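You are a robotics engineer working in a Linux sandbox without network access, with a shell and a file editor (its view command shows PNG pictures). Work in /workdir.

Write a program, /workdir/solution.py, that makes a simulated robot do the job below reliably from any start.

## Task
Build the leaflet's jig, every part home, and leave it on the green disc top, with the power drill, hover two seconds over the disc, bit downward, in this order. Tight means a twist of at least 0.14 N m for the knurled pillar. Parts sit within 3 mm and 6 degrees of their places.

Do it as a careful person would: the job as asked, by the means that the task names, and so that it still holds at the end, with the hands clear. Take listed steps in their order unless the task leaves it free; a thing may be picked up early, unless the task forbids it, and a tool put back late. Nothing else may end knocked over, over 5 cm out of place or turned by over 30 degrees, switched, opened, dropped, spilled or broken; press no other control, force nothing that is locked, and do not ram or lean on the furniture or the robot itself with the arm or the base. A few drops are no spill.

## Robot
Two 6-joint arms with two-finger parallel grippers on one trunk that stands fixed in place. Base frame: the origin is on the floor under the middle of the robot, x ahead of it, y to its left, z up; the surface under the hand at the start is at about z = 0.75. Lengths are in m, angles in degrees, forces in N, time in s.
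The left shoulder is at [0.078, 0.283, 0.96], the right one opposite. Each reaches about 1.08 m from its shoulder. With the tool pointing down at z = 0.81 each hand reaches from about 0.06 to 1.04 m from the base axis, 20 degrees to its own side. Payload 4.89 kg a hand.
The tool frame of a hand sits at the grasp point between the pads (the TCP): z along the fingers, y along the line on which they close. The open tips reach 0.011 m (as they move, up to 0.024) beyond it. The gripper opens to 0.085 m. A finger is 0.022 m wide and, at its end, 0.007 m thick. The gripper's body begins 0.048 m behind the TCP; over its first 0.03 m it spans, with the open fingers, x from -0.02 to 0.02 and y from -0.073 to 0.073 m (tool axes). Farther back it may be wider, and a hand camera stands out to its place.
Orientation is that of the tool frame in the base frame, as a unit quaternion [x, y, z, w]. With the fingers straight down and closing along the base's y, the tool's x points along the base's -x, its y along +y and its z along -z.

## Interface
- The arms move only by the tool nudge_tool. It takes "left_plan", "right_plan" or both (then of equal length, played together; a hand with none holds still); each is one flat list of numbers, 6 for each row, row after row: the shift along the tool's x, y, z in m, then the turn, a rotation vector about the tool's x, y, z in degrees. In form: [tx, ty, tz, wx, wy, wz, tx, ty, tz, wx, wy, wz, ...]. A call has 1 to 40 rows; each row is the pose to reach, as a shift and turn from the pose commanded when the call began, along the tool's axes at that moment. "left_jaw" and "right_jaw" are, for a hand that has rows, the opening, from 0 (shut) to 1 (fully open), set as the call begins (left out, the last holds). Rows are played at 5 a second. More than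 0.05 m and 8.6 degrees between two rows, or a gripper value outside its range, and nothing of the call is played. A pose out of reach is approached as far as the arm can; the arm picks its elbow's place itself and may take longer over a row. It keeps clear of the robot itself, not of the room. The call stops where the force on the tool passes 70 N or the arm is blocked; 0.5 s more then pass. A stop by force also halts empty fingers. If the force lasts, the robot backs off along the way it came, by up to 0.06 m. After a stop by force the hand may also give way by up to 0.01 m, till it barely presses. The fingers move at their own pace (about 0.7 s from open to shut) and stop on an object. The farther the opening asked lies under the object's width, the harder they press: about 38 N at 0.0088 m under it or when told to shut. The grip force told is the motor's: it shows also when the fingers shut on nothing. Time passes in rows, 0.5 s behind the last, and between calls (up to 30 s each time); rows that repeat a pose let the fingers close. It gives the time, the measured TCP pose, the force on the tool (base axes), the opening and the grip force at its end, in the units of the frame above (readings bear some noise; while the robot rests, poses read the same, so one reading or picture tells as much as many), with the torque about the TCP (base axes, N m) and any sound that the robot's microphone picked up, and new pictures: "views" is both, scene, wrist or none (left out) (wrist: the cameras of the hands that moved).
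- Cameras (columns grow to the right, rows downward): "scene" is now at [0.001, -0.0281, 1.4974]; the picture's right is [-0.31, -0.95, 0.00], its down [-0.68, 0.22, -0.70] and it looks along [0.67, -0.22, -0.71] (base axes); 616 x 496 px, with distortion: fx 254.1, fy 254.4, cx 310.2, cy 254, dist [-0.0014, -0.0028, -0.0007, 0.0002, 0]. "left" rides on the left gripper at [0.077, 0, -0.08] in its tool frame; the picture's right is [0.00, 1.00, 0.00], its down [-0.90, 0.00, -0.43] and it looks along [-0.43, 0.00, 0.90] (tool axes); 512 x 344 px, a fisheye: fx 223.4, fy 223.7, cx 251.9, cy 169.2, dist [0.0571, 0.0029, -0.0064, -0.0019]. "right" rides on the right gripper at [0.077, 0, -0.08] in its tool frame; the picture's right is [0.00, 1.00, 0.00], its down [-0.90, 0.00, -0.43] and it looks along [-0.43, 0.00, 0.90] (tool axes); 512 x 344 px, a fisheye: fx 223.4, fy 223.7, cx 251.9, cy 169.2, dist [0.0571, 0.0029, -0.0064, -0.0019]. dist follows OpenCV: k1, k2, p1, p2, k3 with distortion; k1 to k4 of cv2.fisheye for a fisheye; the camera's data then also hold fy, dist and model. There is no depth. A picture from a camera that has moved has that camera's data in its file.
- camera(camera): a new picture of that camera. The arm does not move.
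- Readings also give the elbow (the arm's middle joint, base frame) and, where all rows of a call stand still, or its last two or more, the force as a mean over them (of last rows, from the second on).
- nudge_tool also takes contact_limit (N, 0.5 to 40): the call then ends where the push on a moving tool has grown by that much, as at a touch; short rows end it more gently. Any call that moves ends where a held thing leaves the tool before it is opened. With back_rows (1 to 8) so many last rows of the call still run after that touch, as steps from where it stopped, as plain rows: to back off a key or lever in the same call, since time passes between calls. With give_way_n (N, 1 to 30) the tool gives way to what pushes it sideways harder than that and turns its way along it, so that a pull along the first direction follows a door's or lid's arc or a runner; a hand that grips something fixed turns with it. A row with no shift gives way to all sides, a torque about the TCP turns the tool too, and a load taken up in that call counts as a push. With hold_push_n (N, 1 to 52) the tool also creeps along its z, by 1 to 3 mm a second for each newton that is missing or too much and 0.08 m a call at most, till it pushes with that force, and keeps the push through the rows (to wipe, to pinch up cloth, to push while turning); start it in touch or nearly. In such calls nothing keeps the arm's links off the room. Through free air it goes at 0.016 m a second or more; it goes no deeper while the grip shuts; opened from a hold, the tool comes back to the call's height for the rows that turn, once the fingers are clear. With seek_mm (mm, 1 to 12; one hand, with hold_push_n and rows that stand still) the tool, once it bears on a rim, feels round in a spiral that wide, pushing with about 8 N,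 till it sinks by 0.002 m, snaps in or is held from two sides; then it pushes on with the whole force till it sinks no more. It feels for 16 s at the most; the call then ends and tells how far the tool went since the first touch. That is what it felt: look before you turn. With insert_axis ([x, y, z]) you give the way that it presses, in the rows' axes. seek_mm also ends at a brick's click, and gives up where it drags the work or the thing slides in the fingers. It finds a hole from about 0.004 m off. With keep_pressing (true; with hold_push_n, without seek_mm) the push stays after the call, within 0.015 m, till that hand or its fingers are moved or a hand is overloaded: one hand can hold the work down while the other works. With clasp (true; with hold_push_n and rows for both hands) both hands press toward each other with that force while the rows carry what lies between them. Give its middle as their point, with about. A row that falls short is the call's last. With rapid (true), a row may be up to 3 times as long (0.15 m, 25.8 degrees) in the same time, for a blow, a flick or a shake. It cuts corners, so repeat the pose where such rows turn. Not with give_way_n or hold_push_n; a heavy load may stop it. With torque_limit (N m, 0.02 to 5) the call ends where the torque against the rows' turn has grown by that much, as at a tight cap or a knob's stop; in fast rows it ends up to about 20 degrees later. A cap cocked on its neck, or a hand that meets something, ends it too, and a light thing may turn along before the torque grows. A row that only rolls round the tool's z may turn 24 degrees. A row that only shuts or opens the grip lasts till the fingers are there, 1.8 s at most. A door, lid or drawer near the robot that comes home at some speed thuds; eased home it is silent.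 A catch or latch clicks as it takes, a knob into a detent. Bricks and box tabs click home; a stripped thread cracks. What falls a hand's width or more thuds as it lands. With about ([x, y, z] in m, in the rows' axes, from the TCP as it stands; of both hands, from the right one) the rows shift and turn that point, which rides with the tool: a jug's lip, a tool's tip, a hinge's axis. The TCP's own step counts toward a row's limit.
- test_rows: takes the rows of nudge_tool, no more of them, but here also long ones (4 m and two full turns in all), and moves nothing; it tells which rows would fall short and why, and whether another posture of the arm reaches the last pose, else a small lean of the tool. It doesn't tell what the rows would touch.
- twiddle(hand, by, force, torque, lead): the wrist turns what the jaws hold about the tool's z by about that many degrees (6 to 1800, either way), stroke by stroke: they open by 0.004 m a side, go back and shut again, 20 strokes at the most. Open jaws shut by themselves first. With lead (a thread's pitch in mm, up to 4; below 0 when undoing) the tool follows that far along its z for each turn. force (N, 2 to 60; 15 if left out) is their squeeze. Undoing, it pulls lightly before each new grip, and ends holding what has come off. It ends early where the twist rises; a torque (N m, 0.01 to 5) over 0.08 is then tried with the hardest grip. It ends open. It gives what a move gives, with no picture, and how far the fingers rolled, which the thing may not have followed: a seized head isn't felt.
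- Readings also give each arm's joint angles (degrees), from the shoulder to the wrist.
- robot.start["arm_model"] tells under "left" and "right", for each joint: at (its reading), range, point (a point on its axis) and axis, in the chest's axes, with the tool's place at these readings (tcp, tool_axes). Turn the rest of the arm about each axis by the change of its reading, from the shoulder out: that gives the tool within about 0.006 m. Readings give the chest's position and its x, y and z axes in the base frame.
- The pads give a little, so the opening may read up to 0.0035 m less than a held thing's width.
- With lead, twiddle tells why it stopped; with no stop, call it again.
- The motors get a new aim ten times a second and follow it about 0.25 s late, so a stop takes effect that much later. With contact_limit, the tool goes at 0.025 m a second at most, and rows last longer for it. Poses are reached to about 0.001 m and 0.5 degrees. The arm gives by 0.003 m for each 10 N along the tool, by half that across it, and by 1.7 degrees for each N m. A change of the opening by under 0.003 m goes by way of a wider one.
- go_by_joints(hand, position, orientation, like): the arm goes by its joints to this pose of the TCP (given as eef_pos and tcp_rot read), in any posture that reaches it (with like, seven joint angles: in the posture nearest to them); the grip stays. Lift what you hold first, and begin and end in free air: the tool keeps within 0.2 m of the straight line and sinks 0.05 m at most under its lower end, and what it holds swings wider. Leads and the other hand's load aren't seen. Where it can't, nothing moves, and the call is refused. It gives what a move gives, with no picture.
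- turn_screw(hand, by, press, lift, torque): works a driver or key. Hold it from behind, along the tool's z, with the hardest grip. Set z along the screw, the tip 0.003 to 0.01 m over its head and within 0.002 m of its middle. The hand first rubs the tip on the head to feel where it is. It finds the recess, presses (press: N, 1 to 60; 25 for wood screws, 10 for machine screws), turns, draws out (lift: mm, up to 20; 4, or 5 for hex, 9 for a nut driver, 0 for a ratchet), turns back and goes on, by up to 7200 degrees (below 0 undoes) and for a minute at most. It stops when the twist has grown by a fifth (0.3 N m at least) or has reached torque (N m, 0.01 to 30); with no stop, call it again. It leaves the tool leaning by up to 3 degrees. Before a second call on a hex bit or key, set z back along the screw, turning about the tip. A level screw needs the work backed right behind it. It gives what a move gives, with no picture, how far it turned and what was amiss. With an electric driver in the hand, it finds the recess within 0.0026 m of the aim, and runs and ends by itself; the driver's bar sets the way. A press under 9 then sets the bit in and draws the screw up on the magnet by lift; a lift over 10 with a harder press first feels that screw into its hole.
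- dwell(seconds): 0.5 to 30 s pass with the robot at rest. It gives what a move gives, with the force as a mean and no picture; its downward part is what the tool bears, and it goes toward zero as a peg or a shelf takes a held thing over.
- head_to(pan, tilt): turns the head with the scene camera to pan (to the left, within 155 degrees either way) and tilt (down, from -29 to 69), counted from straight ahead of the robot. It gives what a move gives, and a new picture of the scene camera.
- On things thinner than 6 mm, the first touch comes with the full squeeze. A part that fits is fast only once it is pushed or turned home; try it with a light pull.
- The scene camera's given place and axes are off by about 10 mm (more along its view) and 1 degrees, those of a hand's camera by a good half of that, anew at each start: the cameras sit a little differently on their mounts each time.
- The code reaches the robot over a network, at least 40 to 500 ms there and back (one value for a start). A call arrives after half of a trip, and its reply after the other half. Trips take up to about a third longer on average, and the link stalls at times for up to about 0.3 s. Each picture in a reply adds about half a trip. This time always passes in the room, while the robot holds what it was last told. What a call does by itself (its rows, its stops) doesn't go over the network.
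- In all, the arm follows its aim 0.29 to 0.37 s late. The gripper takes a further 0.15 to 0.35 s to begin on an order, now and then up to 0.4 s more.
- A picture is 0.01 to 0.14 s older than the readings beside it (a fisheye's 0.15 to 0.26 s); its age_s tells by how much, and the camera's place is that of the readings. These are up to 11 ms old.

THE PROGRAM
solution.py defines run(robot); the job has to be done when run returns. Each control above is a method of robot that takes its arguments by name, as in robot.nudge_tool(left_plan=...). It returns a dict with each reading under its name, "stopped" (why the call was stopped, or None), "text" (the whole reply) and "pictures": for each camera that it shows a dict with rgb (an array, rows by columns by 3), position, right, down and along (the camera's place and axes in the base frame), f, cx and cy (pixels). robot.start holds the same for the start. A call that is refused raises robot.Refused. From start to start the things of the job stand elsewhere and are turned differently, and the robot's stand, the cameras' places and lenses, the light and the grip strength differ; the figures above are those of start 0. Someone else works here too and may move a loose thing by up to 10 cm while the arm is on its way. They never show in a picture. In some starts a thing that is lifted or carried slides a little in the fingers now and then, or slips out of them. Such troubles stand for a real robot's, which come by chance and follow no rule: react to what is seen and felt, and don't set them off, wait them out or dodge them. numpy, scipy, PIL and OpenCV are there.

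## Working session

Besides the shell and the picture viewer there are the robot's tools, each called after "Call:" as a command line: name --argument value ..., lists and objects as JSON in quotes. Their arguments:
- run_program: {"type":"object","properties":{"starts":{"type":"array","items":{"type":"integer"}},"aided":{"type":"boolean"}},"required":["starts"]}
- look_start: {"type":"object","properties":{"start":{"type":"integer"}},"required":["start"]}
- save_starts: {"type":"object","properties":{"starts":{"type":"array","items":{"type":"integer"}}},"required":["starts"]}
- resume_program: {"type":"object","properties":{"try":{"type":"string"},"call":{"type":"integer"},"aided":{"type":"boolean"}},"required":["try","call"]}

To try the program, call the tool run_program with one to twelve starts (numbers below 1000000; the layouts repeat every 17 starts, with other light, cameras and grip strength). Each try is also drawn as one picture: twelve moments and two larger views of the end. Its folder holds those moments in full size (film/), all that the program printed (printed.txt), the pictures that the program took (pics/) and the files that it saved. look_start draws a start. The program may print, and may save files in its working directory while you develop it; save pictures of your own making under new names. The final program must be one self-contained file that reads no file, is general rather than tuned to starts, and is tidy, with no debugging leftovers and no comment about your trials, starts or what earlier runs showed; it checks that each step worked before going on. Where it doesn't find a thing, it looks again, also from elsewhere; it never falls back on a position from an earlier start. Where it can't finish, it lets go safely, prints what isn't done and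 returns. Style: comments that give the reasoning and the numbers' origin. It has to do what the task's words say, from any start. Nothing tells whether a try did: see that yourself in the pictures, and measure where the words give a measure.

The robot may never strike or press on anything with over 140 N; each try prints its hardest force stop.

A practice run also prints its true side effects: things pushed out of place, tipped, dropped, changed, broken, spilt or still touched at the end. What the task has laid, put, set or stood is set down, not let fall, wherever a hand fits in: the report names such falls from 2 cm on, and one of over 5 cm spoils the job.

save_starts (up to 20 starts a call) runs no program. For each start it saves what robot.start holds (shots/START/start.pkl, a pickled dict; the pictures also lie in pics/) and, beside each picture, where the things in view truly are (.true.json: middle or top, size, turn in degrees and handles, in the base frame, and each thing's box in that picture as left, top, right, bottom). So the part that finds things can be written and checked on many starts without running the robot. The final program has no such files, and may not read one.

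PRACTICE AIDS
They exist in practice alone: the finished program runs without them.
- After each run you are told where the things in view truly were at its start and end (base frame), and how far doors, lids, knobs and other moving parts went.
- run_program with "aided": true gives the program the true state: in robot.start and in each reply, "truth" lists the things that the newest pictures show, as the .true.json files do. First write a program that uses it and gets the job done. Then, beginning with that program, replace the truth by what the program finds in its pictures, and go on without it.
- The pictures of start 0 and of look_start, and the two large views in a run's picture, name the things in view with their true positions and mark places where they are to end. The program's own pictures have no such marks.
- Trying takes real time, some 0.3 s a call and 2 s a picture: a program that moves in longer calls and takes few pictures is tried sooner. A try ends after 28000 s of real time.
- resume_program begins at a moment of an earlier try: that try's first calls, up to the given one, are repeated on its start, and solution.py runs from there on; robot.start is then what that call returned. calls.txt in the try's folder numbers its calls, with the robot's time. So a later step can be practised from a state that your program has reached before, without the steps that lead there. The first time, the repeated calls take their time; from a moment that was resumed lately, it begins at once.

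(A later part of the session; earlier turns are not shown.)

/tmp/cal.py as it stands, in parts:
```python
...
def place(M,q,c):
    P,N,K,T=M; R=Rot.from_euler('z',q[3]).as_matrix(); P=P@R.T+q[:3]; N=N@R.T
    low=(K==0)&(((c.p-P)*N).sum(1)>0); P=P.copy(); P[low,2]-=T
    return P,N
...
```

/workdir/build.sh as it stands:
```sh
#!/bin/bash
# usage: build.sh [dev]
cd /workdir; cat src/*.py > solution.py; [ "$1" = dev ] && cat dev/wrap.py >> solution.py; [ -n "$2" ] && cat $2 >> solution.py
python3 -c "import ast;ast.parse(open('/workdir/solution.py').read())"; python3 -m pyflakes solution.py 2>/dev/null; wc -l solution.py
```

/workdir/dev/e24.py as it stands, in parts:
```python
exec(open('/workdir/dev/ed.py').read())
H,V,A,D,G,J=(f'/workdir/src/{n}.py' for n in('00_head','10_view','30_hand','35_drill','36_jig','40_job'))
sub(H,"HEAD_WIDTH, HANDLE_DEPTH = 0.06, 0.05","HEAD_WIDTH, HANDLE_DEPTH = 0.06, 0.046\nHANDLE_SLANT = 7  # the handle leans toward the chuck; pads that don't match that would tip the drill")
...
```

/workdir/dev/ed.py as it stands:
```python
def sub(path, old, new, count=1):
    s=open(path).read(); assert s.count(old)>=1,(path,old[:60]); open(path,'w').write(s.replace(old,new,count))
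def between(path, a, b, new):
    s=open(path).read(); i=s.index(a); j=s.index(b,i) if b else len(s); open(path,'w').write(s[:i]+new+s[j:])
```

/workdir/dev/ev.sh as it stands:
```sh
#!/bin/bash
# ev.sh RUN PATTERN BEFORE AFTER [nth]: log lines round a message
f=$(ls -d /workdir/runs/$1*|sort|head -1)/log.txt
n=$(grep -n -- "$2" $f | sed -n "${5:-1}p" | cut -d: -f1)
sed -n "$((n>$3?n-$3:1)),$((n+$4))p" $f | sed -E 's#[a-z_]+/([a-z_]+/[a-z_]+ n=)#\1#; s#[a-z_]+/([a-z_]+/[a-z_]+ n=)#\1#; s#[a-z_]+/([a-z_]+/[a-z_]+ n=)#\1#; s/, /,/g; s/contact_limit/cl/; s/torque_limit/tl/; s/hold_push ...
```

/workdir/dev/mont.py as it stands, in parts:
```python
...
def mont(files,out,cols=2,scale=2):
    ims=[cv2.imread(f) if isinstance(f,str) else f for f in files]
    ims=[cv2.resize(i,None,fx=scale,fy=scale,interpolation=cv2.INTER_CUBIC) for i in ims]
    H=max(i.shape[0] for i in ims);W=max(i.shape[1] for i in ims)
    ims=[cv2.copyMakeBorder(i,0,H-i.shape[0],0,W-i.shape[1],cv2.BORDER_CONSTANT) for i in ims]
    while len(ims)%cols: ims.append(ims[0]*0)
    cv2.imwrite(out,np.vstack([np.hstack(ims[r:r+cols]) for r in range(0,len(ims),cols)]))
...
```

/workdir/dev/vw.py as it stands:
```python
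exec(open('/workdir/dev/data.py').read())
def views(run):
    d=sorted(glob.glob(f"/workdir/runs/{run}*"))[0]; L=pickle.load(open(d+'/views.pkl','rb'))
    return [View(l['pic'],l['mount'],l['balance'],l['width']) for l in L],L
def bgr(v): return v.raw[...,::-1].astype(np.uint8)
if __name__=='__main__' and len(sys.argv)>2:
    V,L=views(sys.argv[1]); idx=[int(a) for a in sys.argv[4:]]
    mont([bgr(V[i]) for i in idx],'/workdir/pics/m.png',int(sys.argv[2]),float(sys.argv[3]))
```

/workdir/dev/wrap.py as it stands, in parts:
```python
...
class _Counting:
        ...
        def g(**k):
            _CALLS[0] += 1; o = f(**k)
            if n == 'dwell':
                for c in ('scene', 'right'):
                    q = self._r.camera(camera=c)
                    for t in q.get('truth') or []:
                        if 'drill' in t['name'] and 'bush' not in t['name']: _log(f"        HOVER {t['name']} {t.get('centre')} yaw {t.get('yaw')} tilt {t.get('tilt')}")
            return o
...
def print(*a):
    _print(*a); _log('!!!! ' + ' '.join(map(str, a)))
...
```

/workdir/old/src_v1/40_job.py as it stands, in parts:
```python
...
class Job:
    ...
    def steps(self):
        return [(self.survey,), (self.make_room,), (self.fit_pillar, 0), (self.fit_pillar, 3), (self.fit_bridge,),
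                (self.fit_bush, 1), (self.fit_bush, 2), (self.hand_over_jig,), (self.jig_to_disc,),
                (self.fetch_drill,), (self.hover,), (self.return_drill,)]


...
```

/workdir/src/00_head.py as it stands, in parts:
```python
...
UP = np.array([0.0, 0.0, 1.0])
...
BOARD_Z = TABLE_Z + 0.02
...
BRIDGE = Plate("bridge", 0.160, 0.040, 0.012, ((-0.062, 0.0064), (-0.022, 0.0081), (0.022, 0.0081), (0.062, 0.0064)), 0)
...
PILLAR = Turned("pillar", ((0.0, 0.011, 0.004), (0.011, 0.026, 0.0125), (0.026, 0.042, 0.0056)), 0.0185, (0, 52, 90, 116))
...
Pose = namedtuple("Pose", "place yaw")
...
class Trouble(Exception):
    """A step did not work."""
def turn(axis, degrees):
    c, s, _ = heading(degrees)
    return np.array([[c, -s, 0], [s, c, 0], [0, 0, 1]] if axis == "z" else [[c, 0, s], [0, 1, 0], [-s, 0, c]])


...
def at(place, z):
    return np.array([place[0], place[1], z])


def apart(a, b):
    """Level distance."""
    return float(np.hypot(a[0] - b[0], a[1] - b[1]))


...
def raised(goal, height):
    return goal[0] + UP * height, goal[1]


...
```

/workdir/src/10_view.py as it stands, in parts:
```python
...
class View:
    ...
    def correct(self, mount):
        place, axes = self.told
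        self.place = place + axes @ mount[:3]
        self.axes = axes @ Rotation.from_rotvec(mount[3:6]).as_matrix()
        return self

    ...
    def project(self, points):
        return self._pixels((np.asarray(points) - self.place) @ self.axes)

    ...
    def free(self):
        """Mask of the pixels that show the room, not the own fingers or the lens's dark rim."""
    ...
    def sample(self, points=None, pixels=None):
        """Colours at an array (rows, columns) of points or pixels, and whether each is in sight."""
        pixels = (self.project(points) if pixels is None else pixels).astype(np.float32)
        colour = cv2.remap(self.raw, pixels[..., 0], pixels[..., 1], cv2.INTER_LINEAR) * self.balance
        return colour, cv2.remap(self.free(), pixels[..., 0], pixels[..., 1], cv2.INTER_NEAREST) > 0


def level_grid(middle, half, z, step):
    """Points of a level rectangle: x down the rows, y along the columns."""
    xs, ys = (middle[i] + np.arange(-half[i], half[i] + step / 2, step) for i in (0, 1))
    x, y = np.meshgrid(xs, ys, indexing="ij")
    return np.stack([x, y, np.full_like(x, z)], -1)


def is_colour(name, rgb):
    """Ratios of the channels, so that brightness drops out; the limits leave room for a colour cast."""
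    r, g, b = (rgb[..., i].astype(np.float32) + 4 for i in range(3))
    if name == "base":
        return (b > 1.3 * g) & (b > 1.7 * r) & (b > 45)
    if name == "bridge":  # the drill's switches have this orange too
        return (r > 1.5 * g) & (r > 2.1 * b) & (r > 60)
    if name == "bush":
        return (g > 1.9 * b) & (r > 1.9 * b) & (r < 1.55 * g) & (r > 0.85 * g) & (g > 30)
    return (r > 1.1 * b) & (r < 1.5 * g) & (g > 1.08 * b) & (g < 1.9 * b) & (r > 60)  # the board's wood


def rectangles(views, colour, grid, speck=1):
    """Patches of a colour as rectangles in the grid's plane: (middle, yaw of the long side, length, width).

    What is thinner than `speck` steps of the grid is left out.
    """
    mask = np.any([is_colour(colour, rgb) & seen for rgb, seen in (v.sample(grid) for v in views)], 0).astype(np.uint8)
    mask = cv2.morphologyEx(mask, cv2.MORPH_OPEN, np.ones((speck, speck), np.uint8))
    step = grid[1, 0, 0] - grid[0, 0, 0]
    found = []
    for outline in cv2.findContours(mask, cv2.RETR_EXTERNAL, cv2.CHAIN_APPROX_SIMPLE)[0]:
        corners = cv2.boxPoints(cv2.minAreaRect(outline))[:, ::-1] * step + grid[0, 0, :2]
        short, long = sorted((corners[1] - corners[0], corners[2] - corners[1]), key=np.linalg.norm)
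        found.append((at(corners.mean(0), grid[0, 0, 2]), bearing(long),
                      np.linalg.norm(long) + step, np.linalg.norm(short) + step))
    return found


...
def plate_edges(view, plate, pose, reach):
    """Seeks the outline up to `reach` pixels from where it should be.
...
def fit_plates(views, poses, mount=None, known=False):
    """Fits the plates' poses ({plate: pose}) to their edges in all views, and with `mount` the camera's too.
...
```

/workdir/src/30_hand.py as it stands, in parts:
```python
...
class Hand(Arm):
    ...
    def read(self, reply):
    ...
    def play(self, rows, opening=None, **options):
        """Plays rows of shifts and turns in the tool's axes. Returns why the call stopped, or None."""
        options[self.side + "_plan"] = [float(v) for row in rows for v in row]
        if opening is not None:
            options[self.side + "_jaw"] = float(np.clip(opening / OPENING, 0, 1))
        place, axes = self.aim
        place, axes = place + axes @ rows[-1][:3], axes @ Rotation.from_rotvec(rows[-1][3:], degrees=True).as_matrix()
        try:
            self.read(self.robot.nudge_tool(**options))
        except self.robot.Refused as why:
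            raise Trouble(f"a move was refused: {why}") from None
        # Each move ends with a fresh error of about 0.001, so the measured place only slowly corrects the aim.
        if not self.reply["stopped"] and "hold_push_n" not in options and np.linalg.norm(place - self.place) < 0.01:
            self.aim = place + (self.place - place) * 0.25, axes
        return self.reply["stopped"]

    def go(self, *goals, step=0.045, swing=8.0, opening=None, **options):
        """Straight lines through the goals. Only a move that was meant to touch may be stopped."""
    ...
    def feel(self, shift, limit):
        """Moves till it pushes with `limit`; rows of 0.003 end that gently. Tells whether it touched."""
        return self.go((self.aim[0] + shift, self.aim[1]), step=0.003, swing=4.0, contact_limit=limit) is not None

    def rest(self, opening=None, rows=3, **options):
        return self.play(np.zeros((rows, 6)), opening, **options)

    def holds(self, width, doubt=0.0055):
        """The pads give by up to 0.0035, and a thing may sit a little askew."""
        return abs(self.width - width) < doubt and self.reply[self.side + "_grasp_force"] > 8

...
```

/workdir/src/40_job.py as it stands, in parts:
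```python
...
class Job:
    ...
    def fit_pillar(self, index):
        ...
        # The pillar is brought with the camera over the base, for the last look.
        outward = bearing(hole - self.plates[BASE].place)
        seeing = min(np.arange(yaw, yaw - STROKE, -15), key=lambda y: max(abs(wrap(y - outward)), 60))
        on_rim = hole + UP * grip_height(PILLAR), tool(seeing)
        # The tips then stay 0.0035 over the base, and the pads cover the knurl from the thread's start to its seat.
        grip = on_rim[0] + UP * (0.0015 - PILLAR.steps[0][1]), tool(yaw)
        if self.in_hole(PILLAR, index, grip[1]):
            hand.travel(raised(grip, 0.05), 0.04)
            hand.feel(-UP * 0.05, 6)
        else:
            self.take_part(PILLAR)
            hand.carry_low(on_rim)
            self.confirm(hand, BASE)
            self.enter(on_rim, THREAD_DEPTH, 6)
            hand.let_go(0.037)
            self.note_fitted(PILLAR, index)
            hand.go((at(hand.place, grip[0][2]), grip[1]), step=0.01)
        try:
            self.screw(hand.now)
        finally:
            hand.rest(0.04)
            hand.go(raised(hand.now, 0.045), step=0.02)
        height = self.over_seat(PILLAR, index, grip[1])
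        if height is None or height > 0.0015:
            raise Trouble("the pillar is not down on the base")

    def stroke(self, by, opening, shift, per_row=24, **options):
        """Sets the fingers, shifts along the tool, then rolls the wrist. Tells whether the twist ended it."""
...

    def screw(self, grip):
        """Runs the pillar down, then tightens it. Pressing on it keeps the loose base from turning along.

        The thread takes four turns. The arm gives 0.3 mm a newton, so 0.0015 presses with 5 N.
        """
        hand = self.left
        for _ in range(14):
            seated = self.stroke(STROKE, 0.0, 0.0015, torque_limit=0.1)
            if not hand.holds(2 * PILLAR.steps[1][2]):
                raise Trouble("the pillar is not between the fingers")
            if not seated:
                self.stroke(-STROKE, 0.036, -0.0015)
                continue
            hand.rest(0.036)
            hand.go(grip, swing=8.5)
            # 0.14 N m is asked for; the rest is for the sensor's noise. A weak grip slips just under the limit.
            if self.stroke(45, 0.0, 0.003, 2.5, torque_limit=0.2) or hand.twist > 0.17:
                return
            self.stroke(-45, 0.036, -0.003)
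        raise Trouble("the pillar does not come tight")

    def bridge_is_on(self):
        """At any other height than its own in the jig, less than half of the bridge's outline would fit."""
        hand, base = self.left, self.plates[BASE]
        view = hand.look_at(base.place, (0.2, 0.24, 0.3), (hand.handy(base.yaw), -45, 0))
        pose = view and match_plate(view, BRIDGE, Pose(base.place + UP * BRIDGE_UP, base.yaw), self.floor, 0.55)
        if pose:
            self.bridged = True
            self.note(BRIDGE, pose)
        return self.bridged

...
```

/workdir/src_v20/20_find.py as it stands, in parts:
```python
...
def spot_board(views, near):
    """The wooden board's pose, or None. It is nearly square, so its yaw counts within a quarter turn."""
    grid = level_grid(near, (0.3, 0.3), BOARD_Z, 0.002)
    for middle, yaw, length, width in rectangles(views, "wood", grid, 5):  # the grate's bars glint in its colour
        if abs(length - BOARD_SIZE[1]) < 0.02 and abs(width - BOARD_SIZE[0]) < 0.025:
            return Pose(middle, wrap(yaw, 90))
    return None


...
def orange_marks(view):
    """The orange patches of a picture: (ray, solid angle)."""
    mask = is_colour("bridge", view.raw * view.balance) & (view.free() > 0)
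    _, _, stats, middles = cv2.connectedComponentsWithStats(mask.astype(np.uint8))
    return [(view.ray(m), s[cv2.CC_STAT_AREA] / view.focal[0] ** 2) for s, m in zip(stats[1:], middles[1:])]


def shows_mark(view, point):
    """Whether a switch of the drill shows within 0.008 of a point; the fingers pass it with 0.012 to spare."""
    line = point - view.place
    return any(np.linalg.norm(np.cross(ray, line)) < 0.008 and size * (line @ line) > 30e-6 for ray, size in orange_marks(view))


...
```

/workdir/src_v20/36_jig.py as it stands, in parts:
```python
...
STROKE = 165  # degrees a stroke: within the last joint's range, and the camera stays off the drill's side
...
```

```bash
cd /workdir && python3 - <<'E'
exec(open('/workdir/dev/vw.py').read().split("if __name__")[0])
V,L=views('022_start13')
for v in V: v.correct(np.array([-0.0013,-0.0016,0.0016,-0.0023,-0.0008,0.0009]))
near=np.array([0.72,0.31,0.78]); grid=level_grid(near,(0.3,0.3),BOARD_Z,0.002); ims=[]
for sel in (range(2,7),range(2,10),range(12,17)):
    vs=[V[i] for i in sel]
    mask=np.any([is_colour('wood',rgb)&seen for rgb,seen in (v.sample(grid) for v in vs)],0).astype(np.uint8)
    print([(np.round(r[0],3),round(r[1]),round(r[2],3),round(r[3],3)) for r in rectangles(vs,'wood',grid,5) if r[2]>0.1],[L[i]['who'][-25:] for i in sel][::2])
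    ims.append(np.dstack([mask*255]*3))
for i in (2,3,4,5,6): 
    rgb,seen=V[i].sample(grid); ims.append(np.clip(rgb[...,::-1]*seen[...,None],0,255).astype(np.uint8))
mont(ims,'/workdir/pics/m.png',4,1.2)
E
```

```text
[(array([0.972, 0.127, 0.77 ]), 90, np.float64(0.1), np.float64(0.098)), (array([0.69 , 0.316, 0.77 ]), 91, np.float64(0.279), np.float64(0.252))] ['survey/overview/look_at', 'survey/overview/look_at', 'survey/look_at']
[(array([0.97 , 0.123, 0.77 ]), 90, np.float64(0.108), np.float64(0.102)), (array([0.69 , 0.319, 0.77 ]), 91, np.float64(0.287), np.float64(0.252))] ['survey/overview/look_at', 'survey/overview/look_at', 'survey/look_at', 'rvey/locate_board/look_at']
[(array([0.971, 0.128, 0.77 ]), 180, np.float64(0.1), np.float64(0.098)), (array([0.69 , 0.314, 0.77 ]), 91, np.float64(0.275), np.float64(0.252))] ['survey/overview/look_at', 'survey/overview/look_at', 'survey/look_at']
```

View /workdir/pics/m.png

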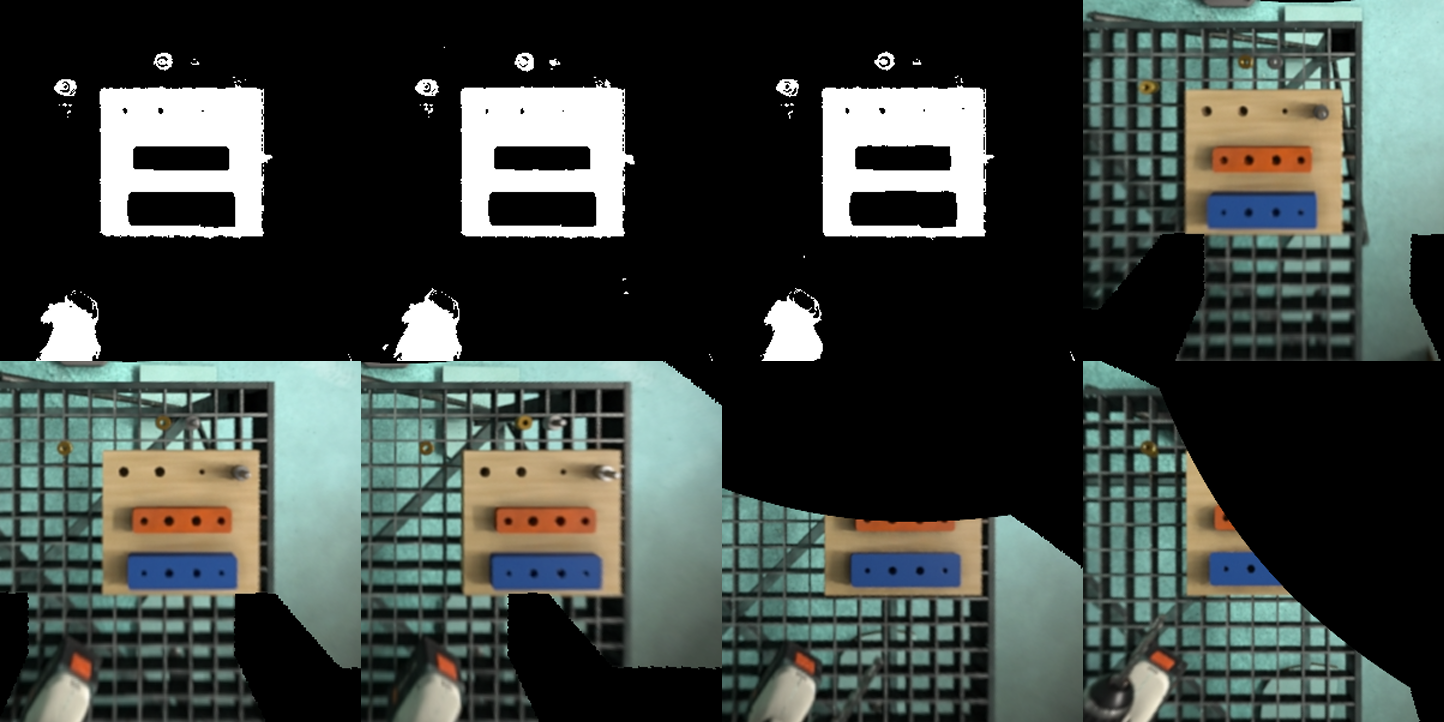

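```bash
cd /workdir && cat > dev/e25.py <<'E'
exec(open('/workdir/dev/ed.py').read())
H,V,F,A,D,G,J=(f'/workdir/src/{n}.py' for n in('00_head','10_view','20_find','30_hand','35_drill','36_jig','40_job'))
sub(V,'''    if name == "bridge":  # the drill's switches have this orange too
        return (r > 1.5 * g) & (r > 2.1 * b) & (r > 60)
''','''    if name == "bridge":
        return (r > 1.5 * g) & (r > 2.1 * b) & (r > 60)
    if name == "switch":  # the same orange, but against the light it is a dark red
        return (r > 1.33 * g) & (r > 1.45 * b) & (r > 32)
''')
sub(V,'''    What is thinner than `speck` steps of the grid is left out.
    """
    mask = np.any([is_colour(colour, rgb) & seen for rgb, seen in (v.sample(grid) for v in views)], 0).astype(np.uint8)
    mask = cv2.morphologyEx(mask, cv2.MORPH_OPEN, np.ones((speck, speck), np.uint8))
''','''    Most of the views must agree, and what is thinner than `speck` steps of the grid is left out.
    """
    votes = sum((is_colour(colour, rgb) - 0.45) * seen for rgb, seen in (v.sample(grid) for v in views))
    mask = cv2.morphologyEx((votes > 0).astype(np.uint8), cv2.MORPH_OPEN, np.ones((speck, speck), np.uint8))
''')
sub(F,'''    mask = is_colour("bridge", view.raw * view.balance) & (view.free() > 0)
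    _, _, stats, middles = cv2.connectedComponentsWithStats(mask.astype(np.uint8))
''','''    mask = is_colour("switch", view.raw * view.balance) * view.free()
    _, _, stats, middles = cv2.connectedComponentsWithStats(cv2.morphologyEx(mask, cv2.MORPH_CLOSE, np.ones((3, 3), np.uint8)))
''')
sub(F,"shows within 0.008 of a point","shows within 0.01 of a point")
sub(F,"np.linalg.norm(np.cross(ray, line)) < 0.008","np.linalg.norm(np.cross(ray, line)) < 0.01")
sub(A,'''        # Each move ends with a fresh error of about 0.001, so the measured place only slowly corrects the aim.
        if not self.reply["stopped"] and "hold_push_n" not in options and np.linalg.norm(place - self.place) < 0.01:
            self.aim = place + (self.place - place) * 0.25, axes
''','''        # Each move ends with a fresh error of about 0.001, so only a larger miss corrects the aim at once.
        miss = np.linalg.norm(place - self.place)
        if not self.reply["stopped"] and "hold_push_n" not in options and miss < 0.01:
            self.aim = place + (self.place - place) * np.interp(miss, (0.0018, 0.003), (0.25, 0.8)), axes
''')
sub(J,'''            hand.feel(-UP * 0.05, 6)
        else:''','''            hand.feel(-UP * 0.05, 6)
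            grip = hand.now
        else:''')
sub(J,'''            hand.go((at(hand.place, grip[0][2]), grip[1]), step=0.01)
        try:
            self.screw(hand.now)
''','''            grip = at(hand.place, grip[0][2]), grip[1]  # the hole has guided the hand to its true place
            hand.go(raised(grip, 0.002), step=0.01)
        try:
            self.screw(grip)
''')
sub(J,"if height is None or height > 0.0015:","if height is None or height > 0.001:")
between(J,"    def screw(self","    def bridge_is_on",'''    def screw(self, grip):
        """Runs the pillar down, then tightens it. Pressing on it keeps the loose base from turning along.

        The thread takes four turns. The arm gives 0.3 mm a newton, so 0.0015 presses with 5 N.
        """
        hand = self.left
        for _ in range(14):
            hand.go(grip, swing=8.5)
            seated = self.stroke(STROKE, 0.0, 0.0015, torque_limit=0.1)
            if not hand.holds(2 * PILLAR.steps[1][2]):
                raise Trouble("the pillar is not between the fingers")
            if not seated:
                self.stroke(-STROKE, 0.036, -0.0015)
                continue
            hand.rest(0.036)
            hand.go(grip, swing=8.5)
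            self.stroke(30, 0.0, 0.003, 2.5, torque_limit=0.2)
            # 0.14 N m is asked for. One reading is good to 0.03, so four are taken while the twist is kept up.
            twists = []
            for shift in (0.001, 0, 0, 0):
                hand.play([(0, 0, shift, 0, 0, 1)])
                twists.append(hand.twist)
            if np.mean(twists) > 0.17:
                return
            hand.rest(0.036)
        raise Trouble("the pillar does not come tight")

''')
E
python3 dev/e25.py && ./build.sh dev && cat > dev/q7.py <<'E'
exec(open('/workdir/dev/vw.py').read().split("if __name__")[0])
for d in sorted(glob.glob('/workdir/runs/0[12]*/views.pkl'))[-26:]:
    run=d.split('/')[-2]; V,L=views(run); out=[]
    m=next(l['mount'] for l in L if l['side']=='left' and l['mount'].any())
    first=[V[i].correct(m) for i in range(2,7)]
    groups=[(first,L[2])]+[([V[i]],l) for i,l in enumerate(L) if 'locate_board' in l['who'] and l['mount'].any()]
    for vs,l in groups:
        t=[t for t in l['truth'] or [] if t['name']=='jig board']
        if not t: continue
        c=np.array(t[0]['centre']); grid=level_grid(c+0.02,(0.3,0.3),BOARD_Z,0.002)
        r=max(rectangles(vs,'wood',grid,5),key=lambda r:r[2]*r[3])
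        out.append(f"{apart(r[0],c)*1000:.0f}mm {r[2]*1000:.0f}x{r[3]*1000:.0f}")
    print(run,*out,sep=' | ')
E
OMP_NUM_THREADS=1 python3 dev/q7.py
```

```text
1852 solution.py
018_start0 | 0mm 266x246
018_start1 | 1mm 264x244
018_start4 | 1mm 266x244
018_start5 | 1mm 264x242
019_start24 | 0mm 266x246 | 0mm 262x246
019_start25 | 2mm 266x246
019_start31 | 1mm 264x244
019_start36 | 1mm 264x246
019_start38 | 2mm 264x246
019_start5 | 1mm 264x242
020_start25 | 2mm 266x246 | 1mm 262x244 | 2mm 262x242
020_start31 | 1mm 264x244 | 2mm 262x244 | 2mm 262x244
020_start38 | 3mm 264x244 | 1mm 264x246
020_start5 | 1mm 264x242
021_start12 | 2mm 266x248 | 2mm 262x244 | 1mm 264x246
021_start31 | 1mm 264x242 | 2mm 262x244 | 1mm 264x244
021_start38 | 4mm 264x246 | 1mm 264x244
021_start5 | 1mm 264x242 | 2mm 262x244 | 2mm 262x244
022_start13 | 4mm 274x248 | 3mm 268x248 | 0mm 266x246 | 3mm 268x246 | 1mm 264x244 | 1mm 266x244
022_start14 | 1mm 266x248 | 1mm 264x244 | 1mm 264x244
022_start15 | 2mm 264x246 | 1mm 262x244 | 1mm 262x244
022_start16 | 1mm 266x244 | 1mm 264x244 | 3mm 264x244
022_start34 | 1mm 264x244 | 2mm 262x244 | 2mm 262x242
022_start35 | 2mm 264x242 | 3mm 262x242 | 2mm 262x244
022_start41 | 1mm 264x244 | 1mm 264x244
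022_start42 | 1mm 268x248 | 2mm 265x244 | 2mm 266x244
```

```bash
cd /workdir && sed -i 's/abs(length - BOARD_SIZE\[1\]) < 0.02 and/abs(length - BOARD_SIZE[1]) < 0.025 and/' src/20_find.py && cat > dev/q8.py <<'E'
import re,glob,sys
for f in sorted(glob.glob('/workdir/runs/%s*/log.txt'%sys.argv[1])):
    L=open(f).read().split('\n'); out=[]; g=None
    P=lambda l: eval(re.search(r'p=(\[.*?\])',l)[1])
    for i,l in enumerate(L):
        if 'grasp/rest' in l: g=l; last=None
        if g and ('set_down/feel' in l or 'enter/feel' in l) and last is None:
            last=l; kind='drill' if 'drill' in g else 'plate' if 'take_plate' in g else 'part'
            if kind!='part' and 'enter' not in l:
                dz=(P(l)[2]-P(g)[2])*1000; dz=min((dz-k for k in (0,20,-20,227)),key=abs)
                out.append(f"{kind}:{dz:.0f}")
        if 'slipped out' in l:
            prev=[x for x in L[:i] if re.match(r'\d',x) and 'check' not in x and 'withdraw' not in x][-1]
            nxt=next((x for x in L[i:] if 'fit_part' in x or ('bridge' in l and 'TRUE jig bridge' in x)),'')
            out.append(f"<{l.split(': the ')[1][:6]} after {float(prev.split()[0])-float(g.split()[0]):.0f}s {'/'.join(prev.split()[2].split('/')[-3:-1])} {re.search(r'tilt ([0-9]+)',nxt)[0] if nxt else ''}>")
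    print(f.split('/')[-2],*out)
E
python3 dev/q8.py 02
```

```text
020_start25 plate:0 <bridge after 3s fit_bridge/carry_low tilt 0> plate:0 plate:0 drill:0 drill:6 drill:-0
020_start31 plate:0 plate:1 drill:9 drill:-2
020_start38 plate:0 plate:1 drill:-0 drill:-0
020_start5 plate:-0 <pillar after 8s fit_pillar/carry_low tilt 0>
021_start12 <bush 1 after 2s fit_bush/carry_low tilt 0> <bush 1 after 4s fit_bush/carry_low tilt 0> plate:0 plate:1 drill:-0 drill:-5 drill:0
021_start31 <bush 2 after 9s fit_bush/carry_low tilt 0> plate:0 plate:1 drill:-0 drill:5 drill:3
021_start38 plate:0 plate:1 drill:0 drill:-0 drill:-0
021_start5 plate:-0 <bush 2 after 4s fit_bush/carry_low tilt 0> plate:0 plate:1 drill:0 drill:2 drill:0
022_start13 plate:0 plate:0 plate:1 drill:-0 drill:-0 drill:0
022_start14 <bridge after 10s fit_bridge/carry_low tilt 180> plate:0 plate:1 drill:1 drill:-6 drill:0
022_start15 plate:0 plate:0 drill:1 drill:-0 drill:0
022_start16 plate:0 plate:1 drill:0 drill:-0 drill:0
022_start34 plate:0 <pillar after 9s fit_pillar/carry_low tilt 0> <bush 1 after 9s fit_bush/carry_low tilt 0> <bush 2 after 3s fit_bush/carry_low tilt 0> plate:0 plate:1 drill:-0 drill:0 drill:-0
022_start35 plate:1 plate:0 drill:0 drill:-0 drill:-0
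022_start41 <bush 2 after 10s fit_bush/carry_low tilt 0> plate:1 drill:3 drill:-6 drill:5
022_start42 plate:0 plate:0 plate:1 drill:0 drill:5 drill:5
```

```bash
cd /workdir && ./build.sh dev >/dev/null; grep -n "TRUE jig bridge" runs/022_start14/log.txt | cut -c1-100; grep -h "TRUE jig bridge" runs/02*/log.txt | awk '{print $NF}' | sort | uniq -c; W=170 dev/ev.sh 022_start14 "slipped out" 14 14; grep -h "heard" runs/022_start14/log.txt | sed -E 's/ n=.*(heard[^]]*).*/ \1/' | cut -c1-140
```

```text
6:        TRUE jig bridge [0.732, 0.26, 0.776] yaw -90.0 tilt 0
109:        TRUE jig bridge [0.732, 0.263, 0.776] yaw -92.0 tilt 0
191:        TRUE jig bridge [0.716, 0.267, 0.776] yaw -89.0 tilt 0
202:        TRUE jig bridge [0.718, 0.278, 0.784] yaw -104.0 tilt 0
212:        TRUE jig bridge [0.731, 0.273, 0.776] yaw -103.0 tilt 180
232:        TRUE jig bridge [0.718, 0.278, 0.783] yaw -103.0 tilt 180
244:        TRUE jig bridge [0.797, 0.259, 0.804] yaw -103.0 tilt 180
346:        TRUE jig bridge [0.704, 0.213, 0.804] yaw 37.0 tilt 180
368:        TRUE jig bridge [0.844, -0.507, 1.032] yaw 0.0 tilt 180
    104 0
      5 180
view 29
match_plate [0.7149,0.2679,0.782] 91.0 [0.82,0.33,0.34,0.82]
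356.3 l take_plate/go n=2  p=[0.7145,0.2685,0.8231] yaw=-89.2 lean=0.3 F=[-0.4,0.7,-0.3] T=[0.02,-0.01,0.0] w=0.0566 g=0.0 
359.2 l feel/go n=11 {'cl': 6} p=[0.7138,0.2678,0.7927] yaw=-89.2 lean=0.3 F=[-0.2,-0.6,0.0] T=[-0.02,0.01,0.02] w=0.0566 g=0.1 
361.0 l grasp/rest n=3 0.031 p=[0.714,0.2679,0.793] yaw=-89.2 lean=0.3 F=[-0.0,-0.0,0.0] T=[0.01,-0.04,-0.04] w=0.0398 g=25.5 
362.4 l carry_low/go n=3  p=[0.715,0.2675,0.8121] yaw=-89.2 lean=0.4 F=[0.0,-0.4,-1.5] T=[0.04,-0.01,0.01] w=0.0398 g=26.0 
364.4 l carry_low/go n=5 {'cl': 4} p=[0.7188,0.2794,0.801] yaw=-103.5 lean=0.5 F=[0.4,0.4,-2.1] T=[-0.01,0.03,0.0] w=0.0398 g=25.9 
view 30
TRUE jig bridge [0.718,0.278,0.784] yaw -104.0 tilt 0
match_plate [0.7969,0.2601,0.784] -103.4 [0.38,0.17,0.32]
366.2 l carry_low/go n=2  p=[0.7188,0.2794,0.801] yaw=-103.5 lean=0.5 F=[0.3,0.2,-1.7] T=[-0.03,-0.03,0.04] w=0.0398 g=25.3 
371.5 l carry_low/go n=12 {'cl': 4} p=[0.7934,0.261,0.8526] yaw=-103.5 lean=0.5 F=[0.3,-0.1,-0.9] T=[-0.01,0.04,0.0] w=0.0301 g=0.0 ['row 12: the held thing left the tool
372.8 l check/rest n=3  p=[0.7932,0.2611,0.8525] yaw=-103.5 lean=0.5 F=[-0.2,-0.3,-0.2] T=[0.01,-0.02,-0.04] w=0.0301 g=0.0 
374.6 l let_go/rest n=3 0.057 p=[0.7932,0.2611,0.8525] yaw=-103.5 lean=0.5 F=[-0.0,0.1,0.1] T=[0.03,0.0,-0.04] w=0.0568 g=0.0 
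!!!! fit bridge: the bridge slipped out of the fingers
376.0 l travel/go n=3  p=[0.7867,0.2174,0.9022] yaw=-103.4 lean=0.2 F=[0.1,-0.6,-0.3] T=[0.0,0.04,-0.01] w=0.0568 g=0.0 
377.9 l look_at/rest n=3 0.085 p=[0.7867,0.2176,0.9021] yaw=-103.4 lean=0.2 F=[-0.1,-0.1,0.0] T=[0.02,-0.01,0.0] w=0.0852 g=0.1 
view 31
TRUE jig bridge [0.731,0.273,0.776] yaw -103.0 tilt 180
match_plate None [0.0,0.0,0.0,0.19]
379.5 l travel/go n=2  p=[0.7854,0.2146,0.8725] yaw=-103.4 lean=0.2 F=[-0.3,-0.9,0.3] T=[0.01,0.0,0.0] w=0.0852 g=0.0 
view 32
match_plate [0.7964,0.2607,0.784] -103.5 [0.62,0.39,0.36,0.62]
381.2 l travel/go n=3  p=[0.794,0.2139,0.8697] yaw=-89.0 lean=0.1 F=[0.2,0.7,-0.2] T=[-0.01,-0.01,0.0] w=0.0852 g=0.0 
view 33
match_plate [0.7298,0.2742,0.782] 76.9 [0.0,0.0,0.0,0.62]
383.0 l travel/go n=3  p=[0.7192,0.2277,0.87] yaw=-102.9 lean=0.1 F=[-1.1,-0.3,-0.8] T=[-0.01,0.0,-0.03] w=0.0852 g=0.0 
view 34
match_plate [0.7297,0.2742,0.782] 76.9 [0.84,0.36,0.34,0.84]
```

```bash
cd /workdir && for f in runs/02*/log.txt; do echo $f $(grep -oE "heard: [a-z, ]*" $f | sed 's/heard: //' | tr '\n' ';'); done; W=200 dev/ev.sh 022_start14 "over_seat [-0-9]" 12 0 3 | grep -v "^view"; python3 dev/vw.py 022_start14 2 1.6 29 34 28 35
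```

```text
runs/020_start25/log.txt snap;snap;
runs/020_start31/log.txt snap;snap;thud, thud;
runs/020_start38/log.txt snap;snap;
runs/020_start5/log.txt
runs/021_start12/log.txt snap;snap;
runs/021_start31/log.txt snap;snap;
runs/021_start38/log.txt snap;snap;
runs/021_start5/log.txt snap;snap;
runs/022_start13/log.txt snap;snap;
runs/022_start14/log.txt
runs/022_start15/log.txt snap;snap;
runs/022_start16/log.txt snap;snap;
runs/022_start34/log.txt snap;snap;
runs/022_start35/log.txt snap;snap;
runs/022_start41/log.txt snap;snap;
runs/022_start42/log.txt snap;snap;
TRUE drill bush [0.801,0.281,0.841] yaw 54.0 tilt 0
match_plate [0.7958,0.261,0.811] -103.3 [0.31,0.09,0.22]
463.5 l enter/go n=2  p=[0.8015,0.2828,0.8664] yaw=-103.2 lean=0.1 F=[-0.5,-0.3,-0.3] T=[0.03,0.0,0.0] w=0.0223 g=22.4 
466.8 l feel/go n=13 {'cl': 4} p=[0.8012,0.2821,0.8361] yaw=-103.2 lean=0.1 F=[0.8,0.1,-0.8] T=[-0.04,-0.03,0.04] w=0.0223 g=21.5 ["row 13: touch
468.5 l fit_bush/rest n=5 {'push': 14} p=[0.8013,0.2821,0.836] yaw=-103.2 lean=0.0 F=[-3.3,0.4,12.4] T=[0.06,0.12,-0.01] w=0.0223 g=22.4 
470.8 l let_go/rest n=3 0.036 p=[0.8013,0.2821,0.8361] yaw=-103.2 lean=0.1 F=[-0.0,0.2,0.1] T=[0.01,0.02,0.01] w=0.0369 g=0.1 
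472.1 l fit_bush/go n=3  p=[0.8013,0.282,0.8644] yaw=-103.2 lean=0.1 F=[-0.2,0.3,-0.1] T=[-0.01,-0.01,0.0] w=0.0369 g=0.0 
473.3 l travel/go n=2 0.0 p=[0.801,0.282,0.8599] yaw=-103.2 lean=0.1 F=[0.1,0.7,0.3] T=[0.0,-0.02,0.01] w=0.0001 g=22.6 
475.4 l feel/go n=10 {'cl': 4} p=[0.801,0.2817,0.8461] yaw=-103.2 lean=0.1 F=[-0.1,0.8,1.5] T=[-0.03,0.01,0.02] w=0.0001 g=22.2 ["row 8: touch
477.2 l over_seat/rest n=5 {'push': 18} p=[0.801,0.2816,0.846] yaw=-103.3 lean=0.1 F=[-4.0,0.6,15.4] T=[-0.04,0.13,-0.01] w=0.0001 g=17.5 
478.8 l over_seat/go n=4  p=[0.8012,0.2817,0.867] yaw=-103.3 lean=0.2 F=[0.0,0.3,-0.4] T=[-0.04,-0.02,0.03] w=0.0001 g=23.3 
over_seat -1.0
```

View /workdir/pics/m.png

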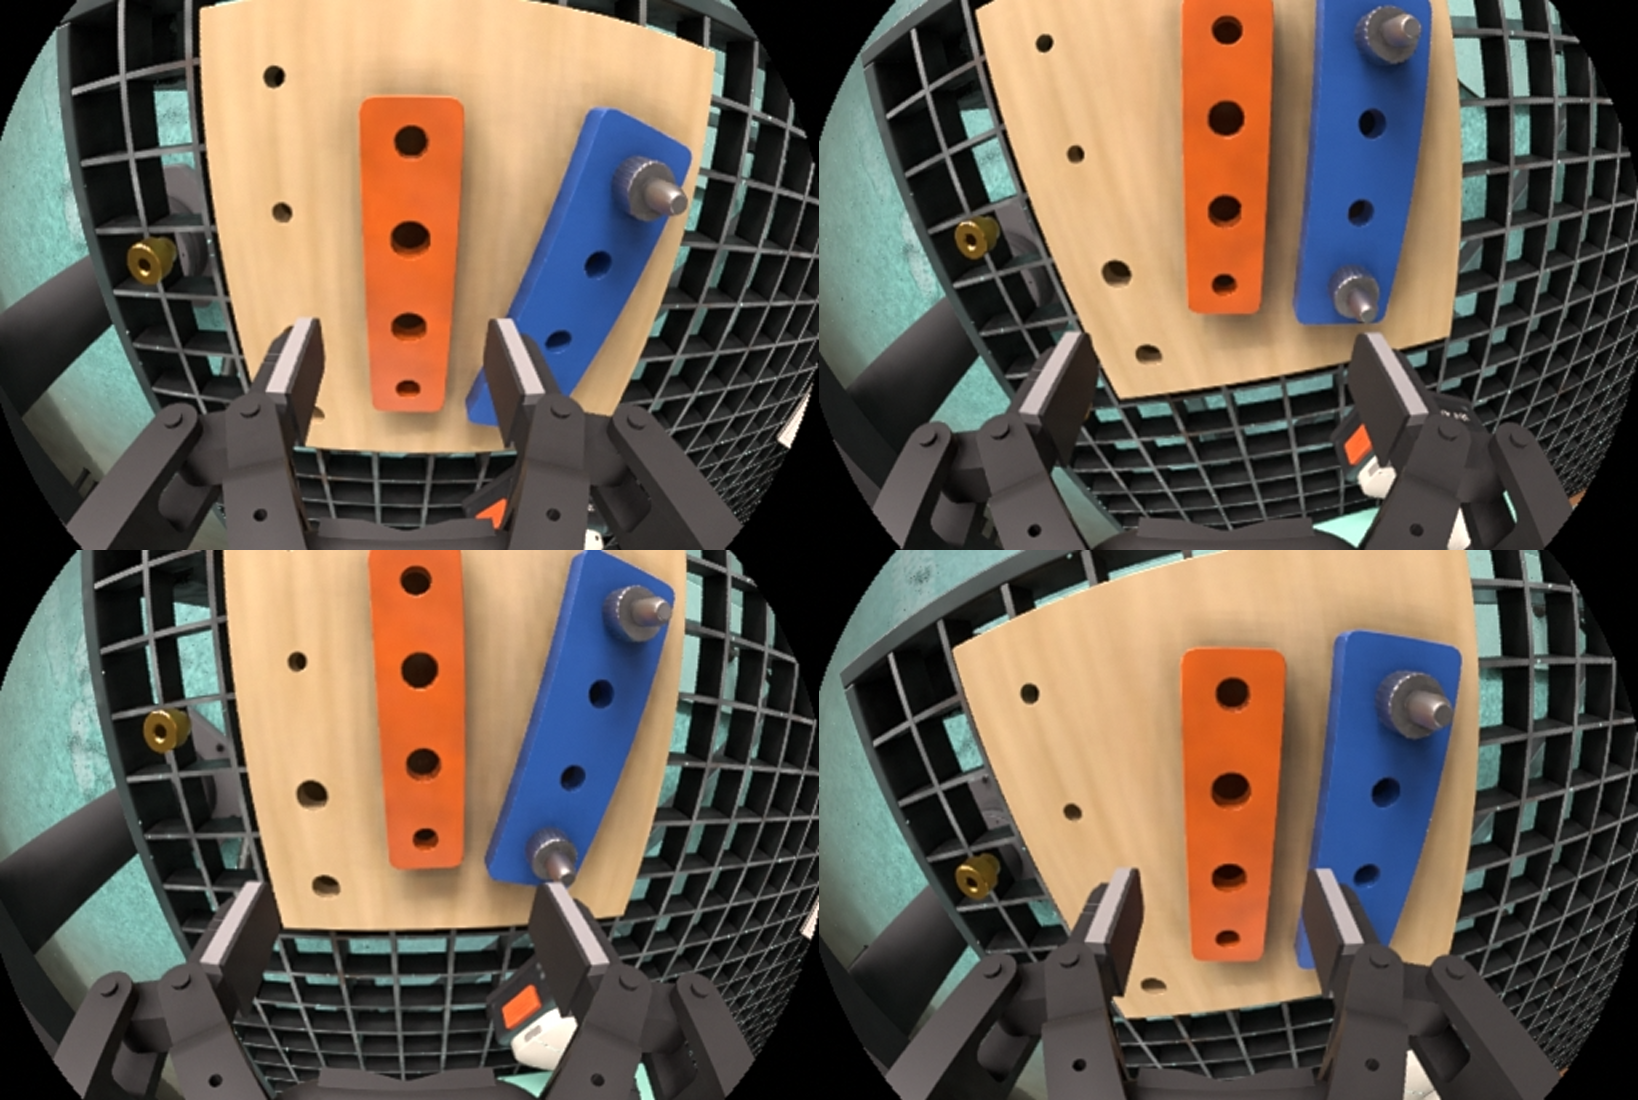

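```bash
cd /workdir && python3 - <<'E'
exec(open('/workdir/dev/vw.py').read().split("if __name__")[0])
V,L=views('022_start14'); ims=[]
for i,p in ((28,Pose(np.array([0.7149,0.2679,0.782]),91)),(29,Pose(np.array([0.7149,0.2679,0.782]),91)),(34,Pose(np.array([0.7297,0.2742,0.782]),76.9)),(35,Pose(np.array([0.7297,0.2742,0.782]),76.9))):
    p=fit_plates([V[i]],{BRIDGE:p})[0][BRIDGE]
    g=level_grid((0,0),(0.026,0.088),0,0.00011)[...,[1,0,2]]@turn('z',p.yaw).T+p.place
    px=V[i].project(g).astype(np.float32)
    ims.append(cv2.remap(V[i].raw,px[...,0],px[...,1],cv2.INTER_CUBIC)[...,::-1].clip(0,255).astype(np.uint8)[30:-30])
    loc,pix,ac,oh=plate_edges(V[i],BRIDGE,p,3); out=[]
    for u,r in BRIDGE.holes:
        m=oh&(abs(loc[:,0]-u)<0.01); pts=[]
        for q in pix[m]:
            ray=V[i].ray(q); pts.append((V[i].place+ray*(0.782-V[i].place[2])/ray[2]-p.place)@turn('z',p.yaw))
        if len(pts)>8:
            pts=np.array(pts)[:,:2]; A=np.c_[2*pts,np.ones(len(pts))]; s=np.linalg.lstsq(A,(pts**2).sum(1),rcond=None)[0]; out.append((round(s[0]*1e3,2),round(np.sqrt(s[2]+s[0]**2+s[1]**2)*1e3,2)))
    print(i,np.array(out).tolist())
cv2.imwrite('/workdir/pics/m.png',np.vstack(ims))
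E
```

```text
28 [[-61.71, 6.24], [-22.1, 8.27], [22.26, 8.02], [62.0, 6.54]]
29 [[-61.24, 5.92], [-21.79, 8.2], [22.63, 8.01], [62.68, 6.15]]
34 [[-61.59, 6.04], [-21.97, 8.14], [22.23, 8.06], [62.1, 6.58]]
35 [[-61.31, 5.82], [-21.26, 7.74], [22.5, 8.03], [62.61, 6.26]]
```

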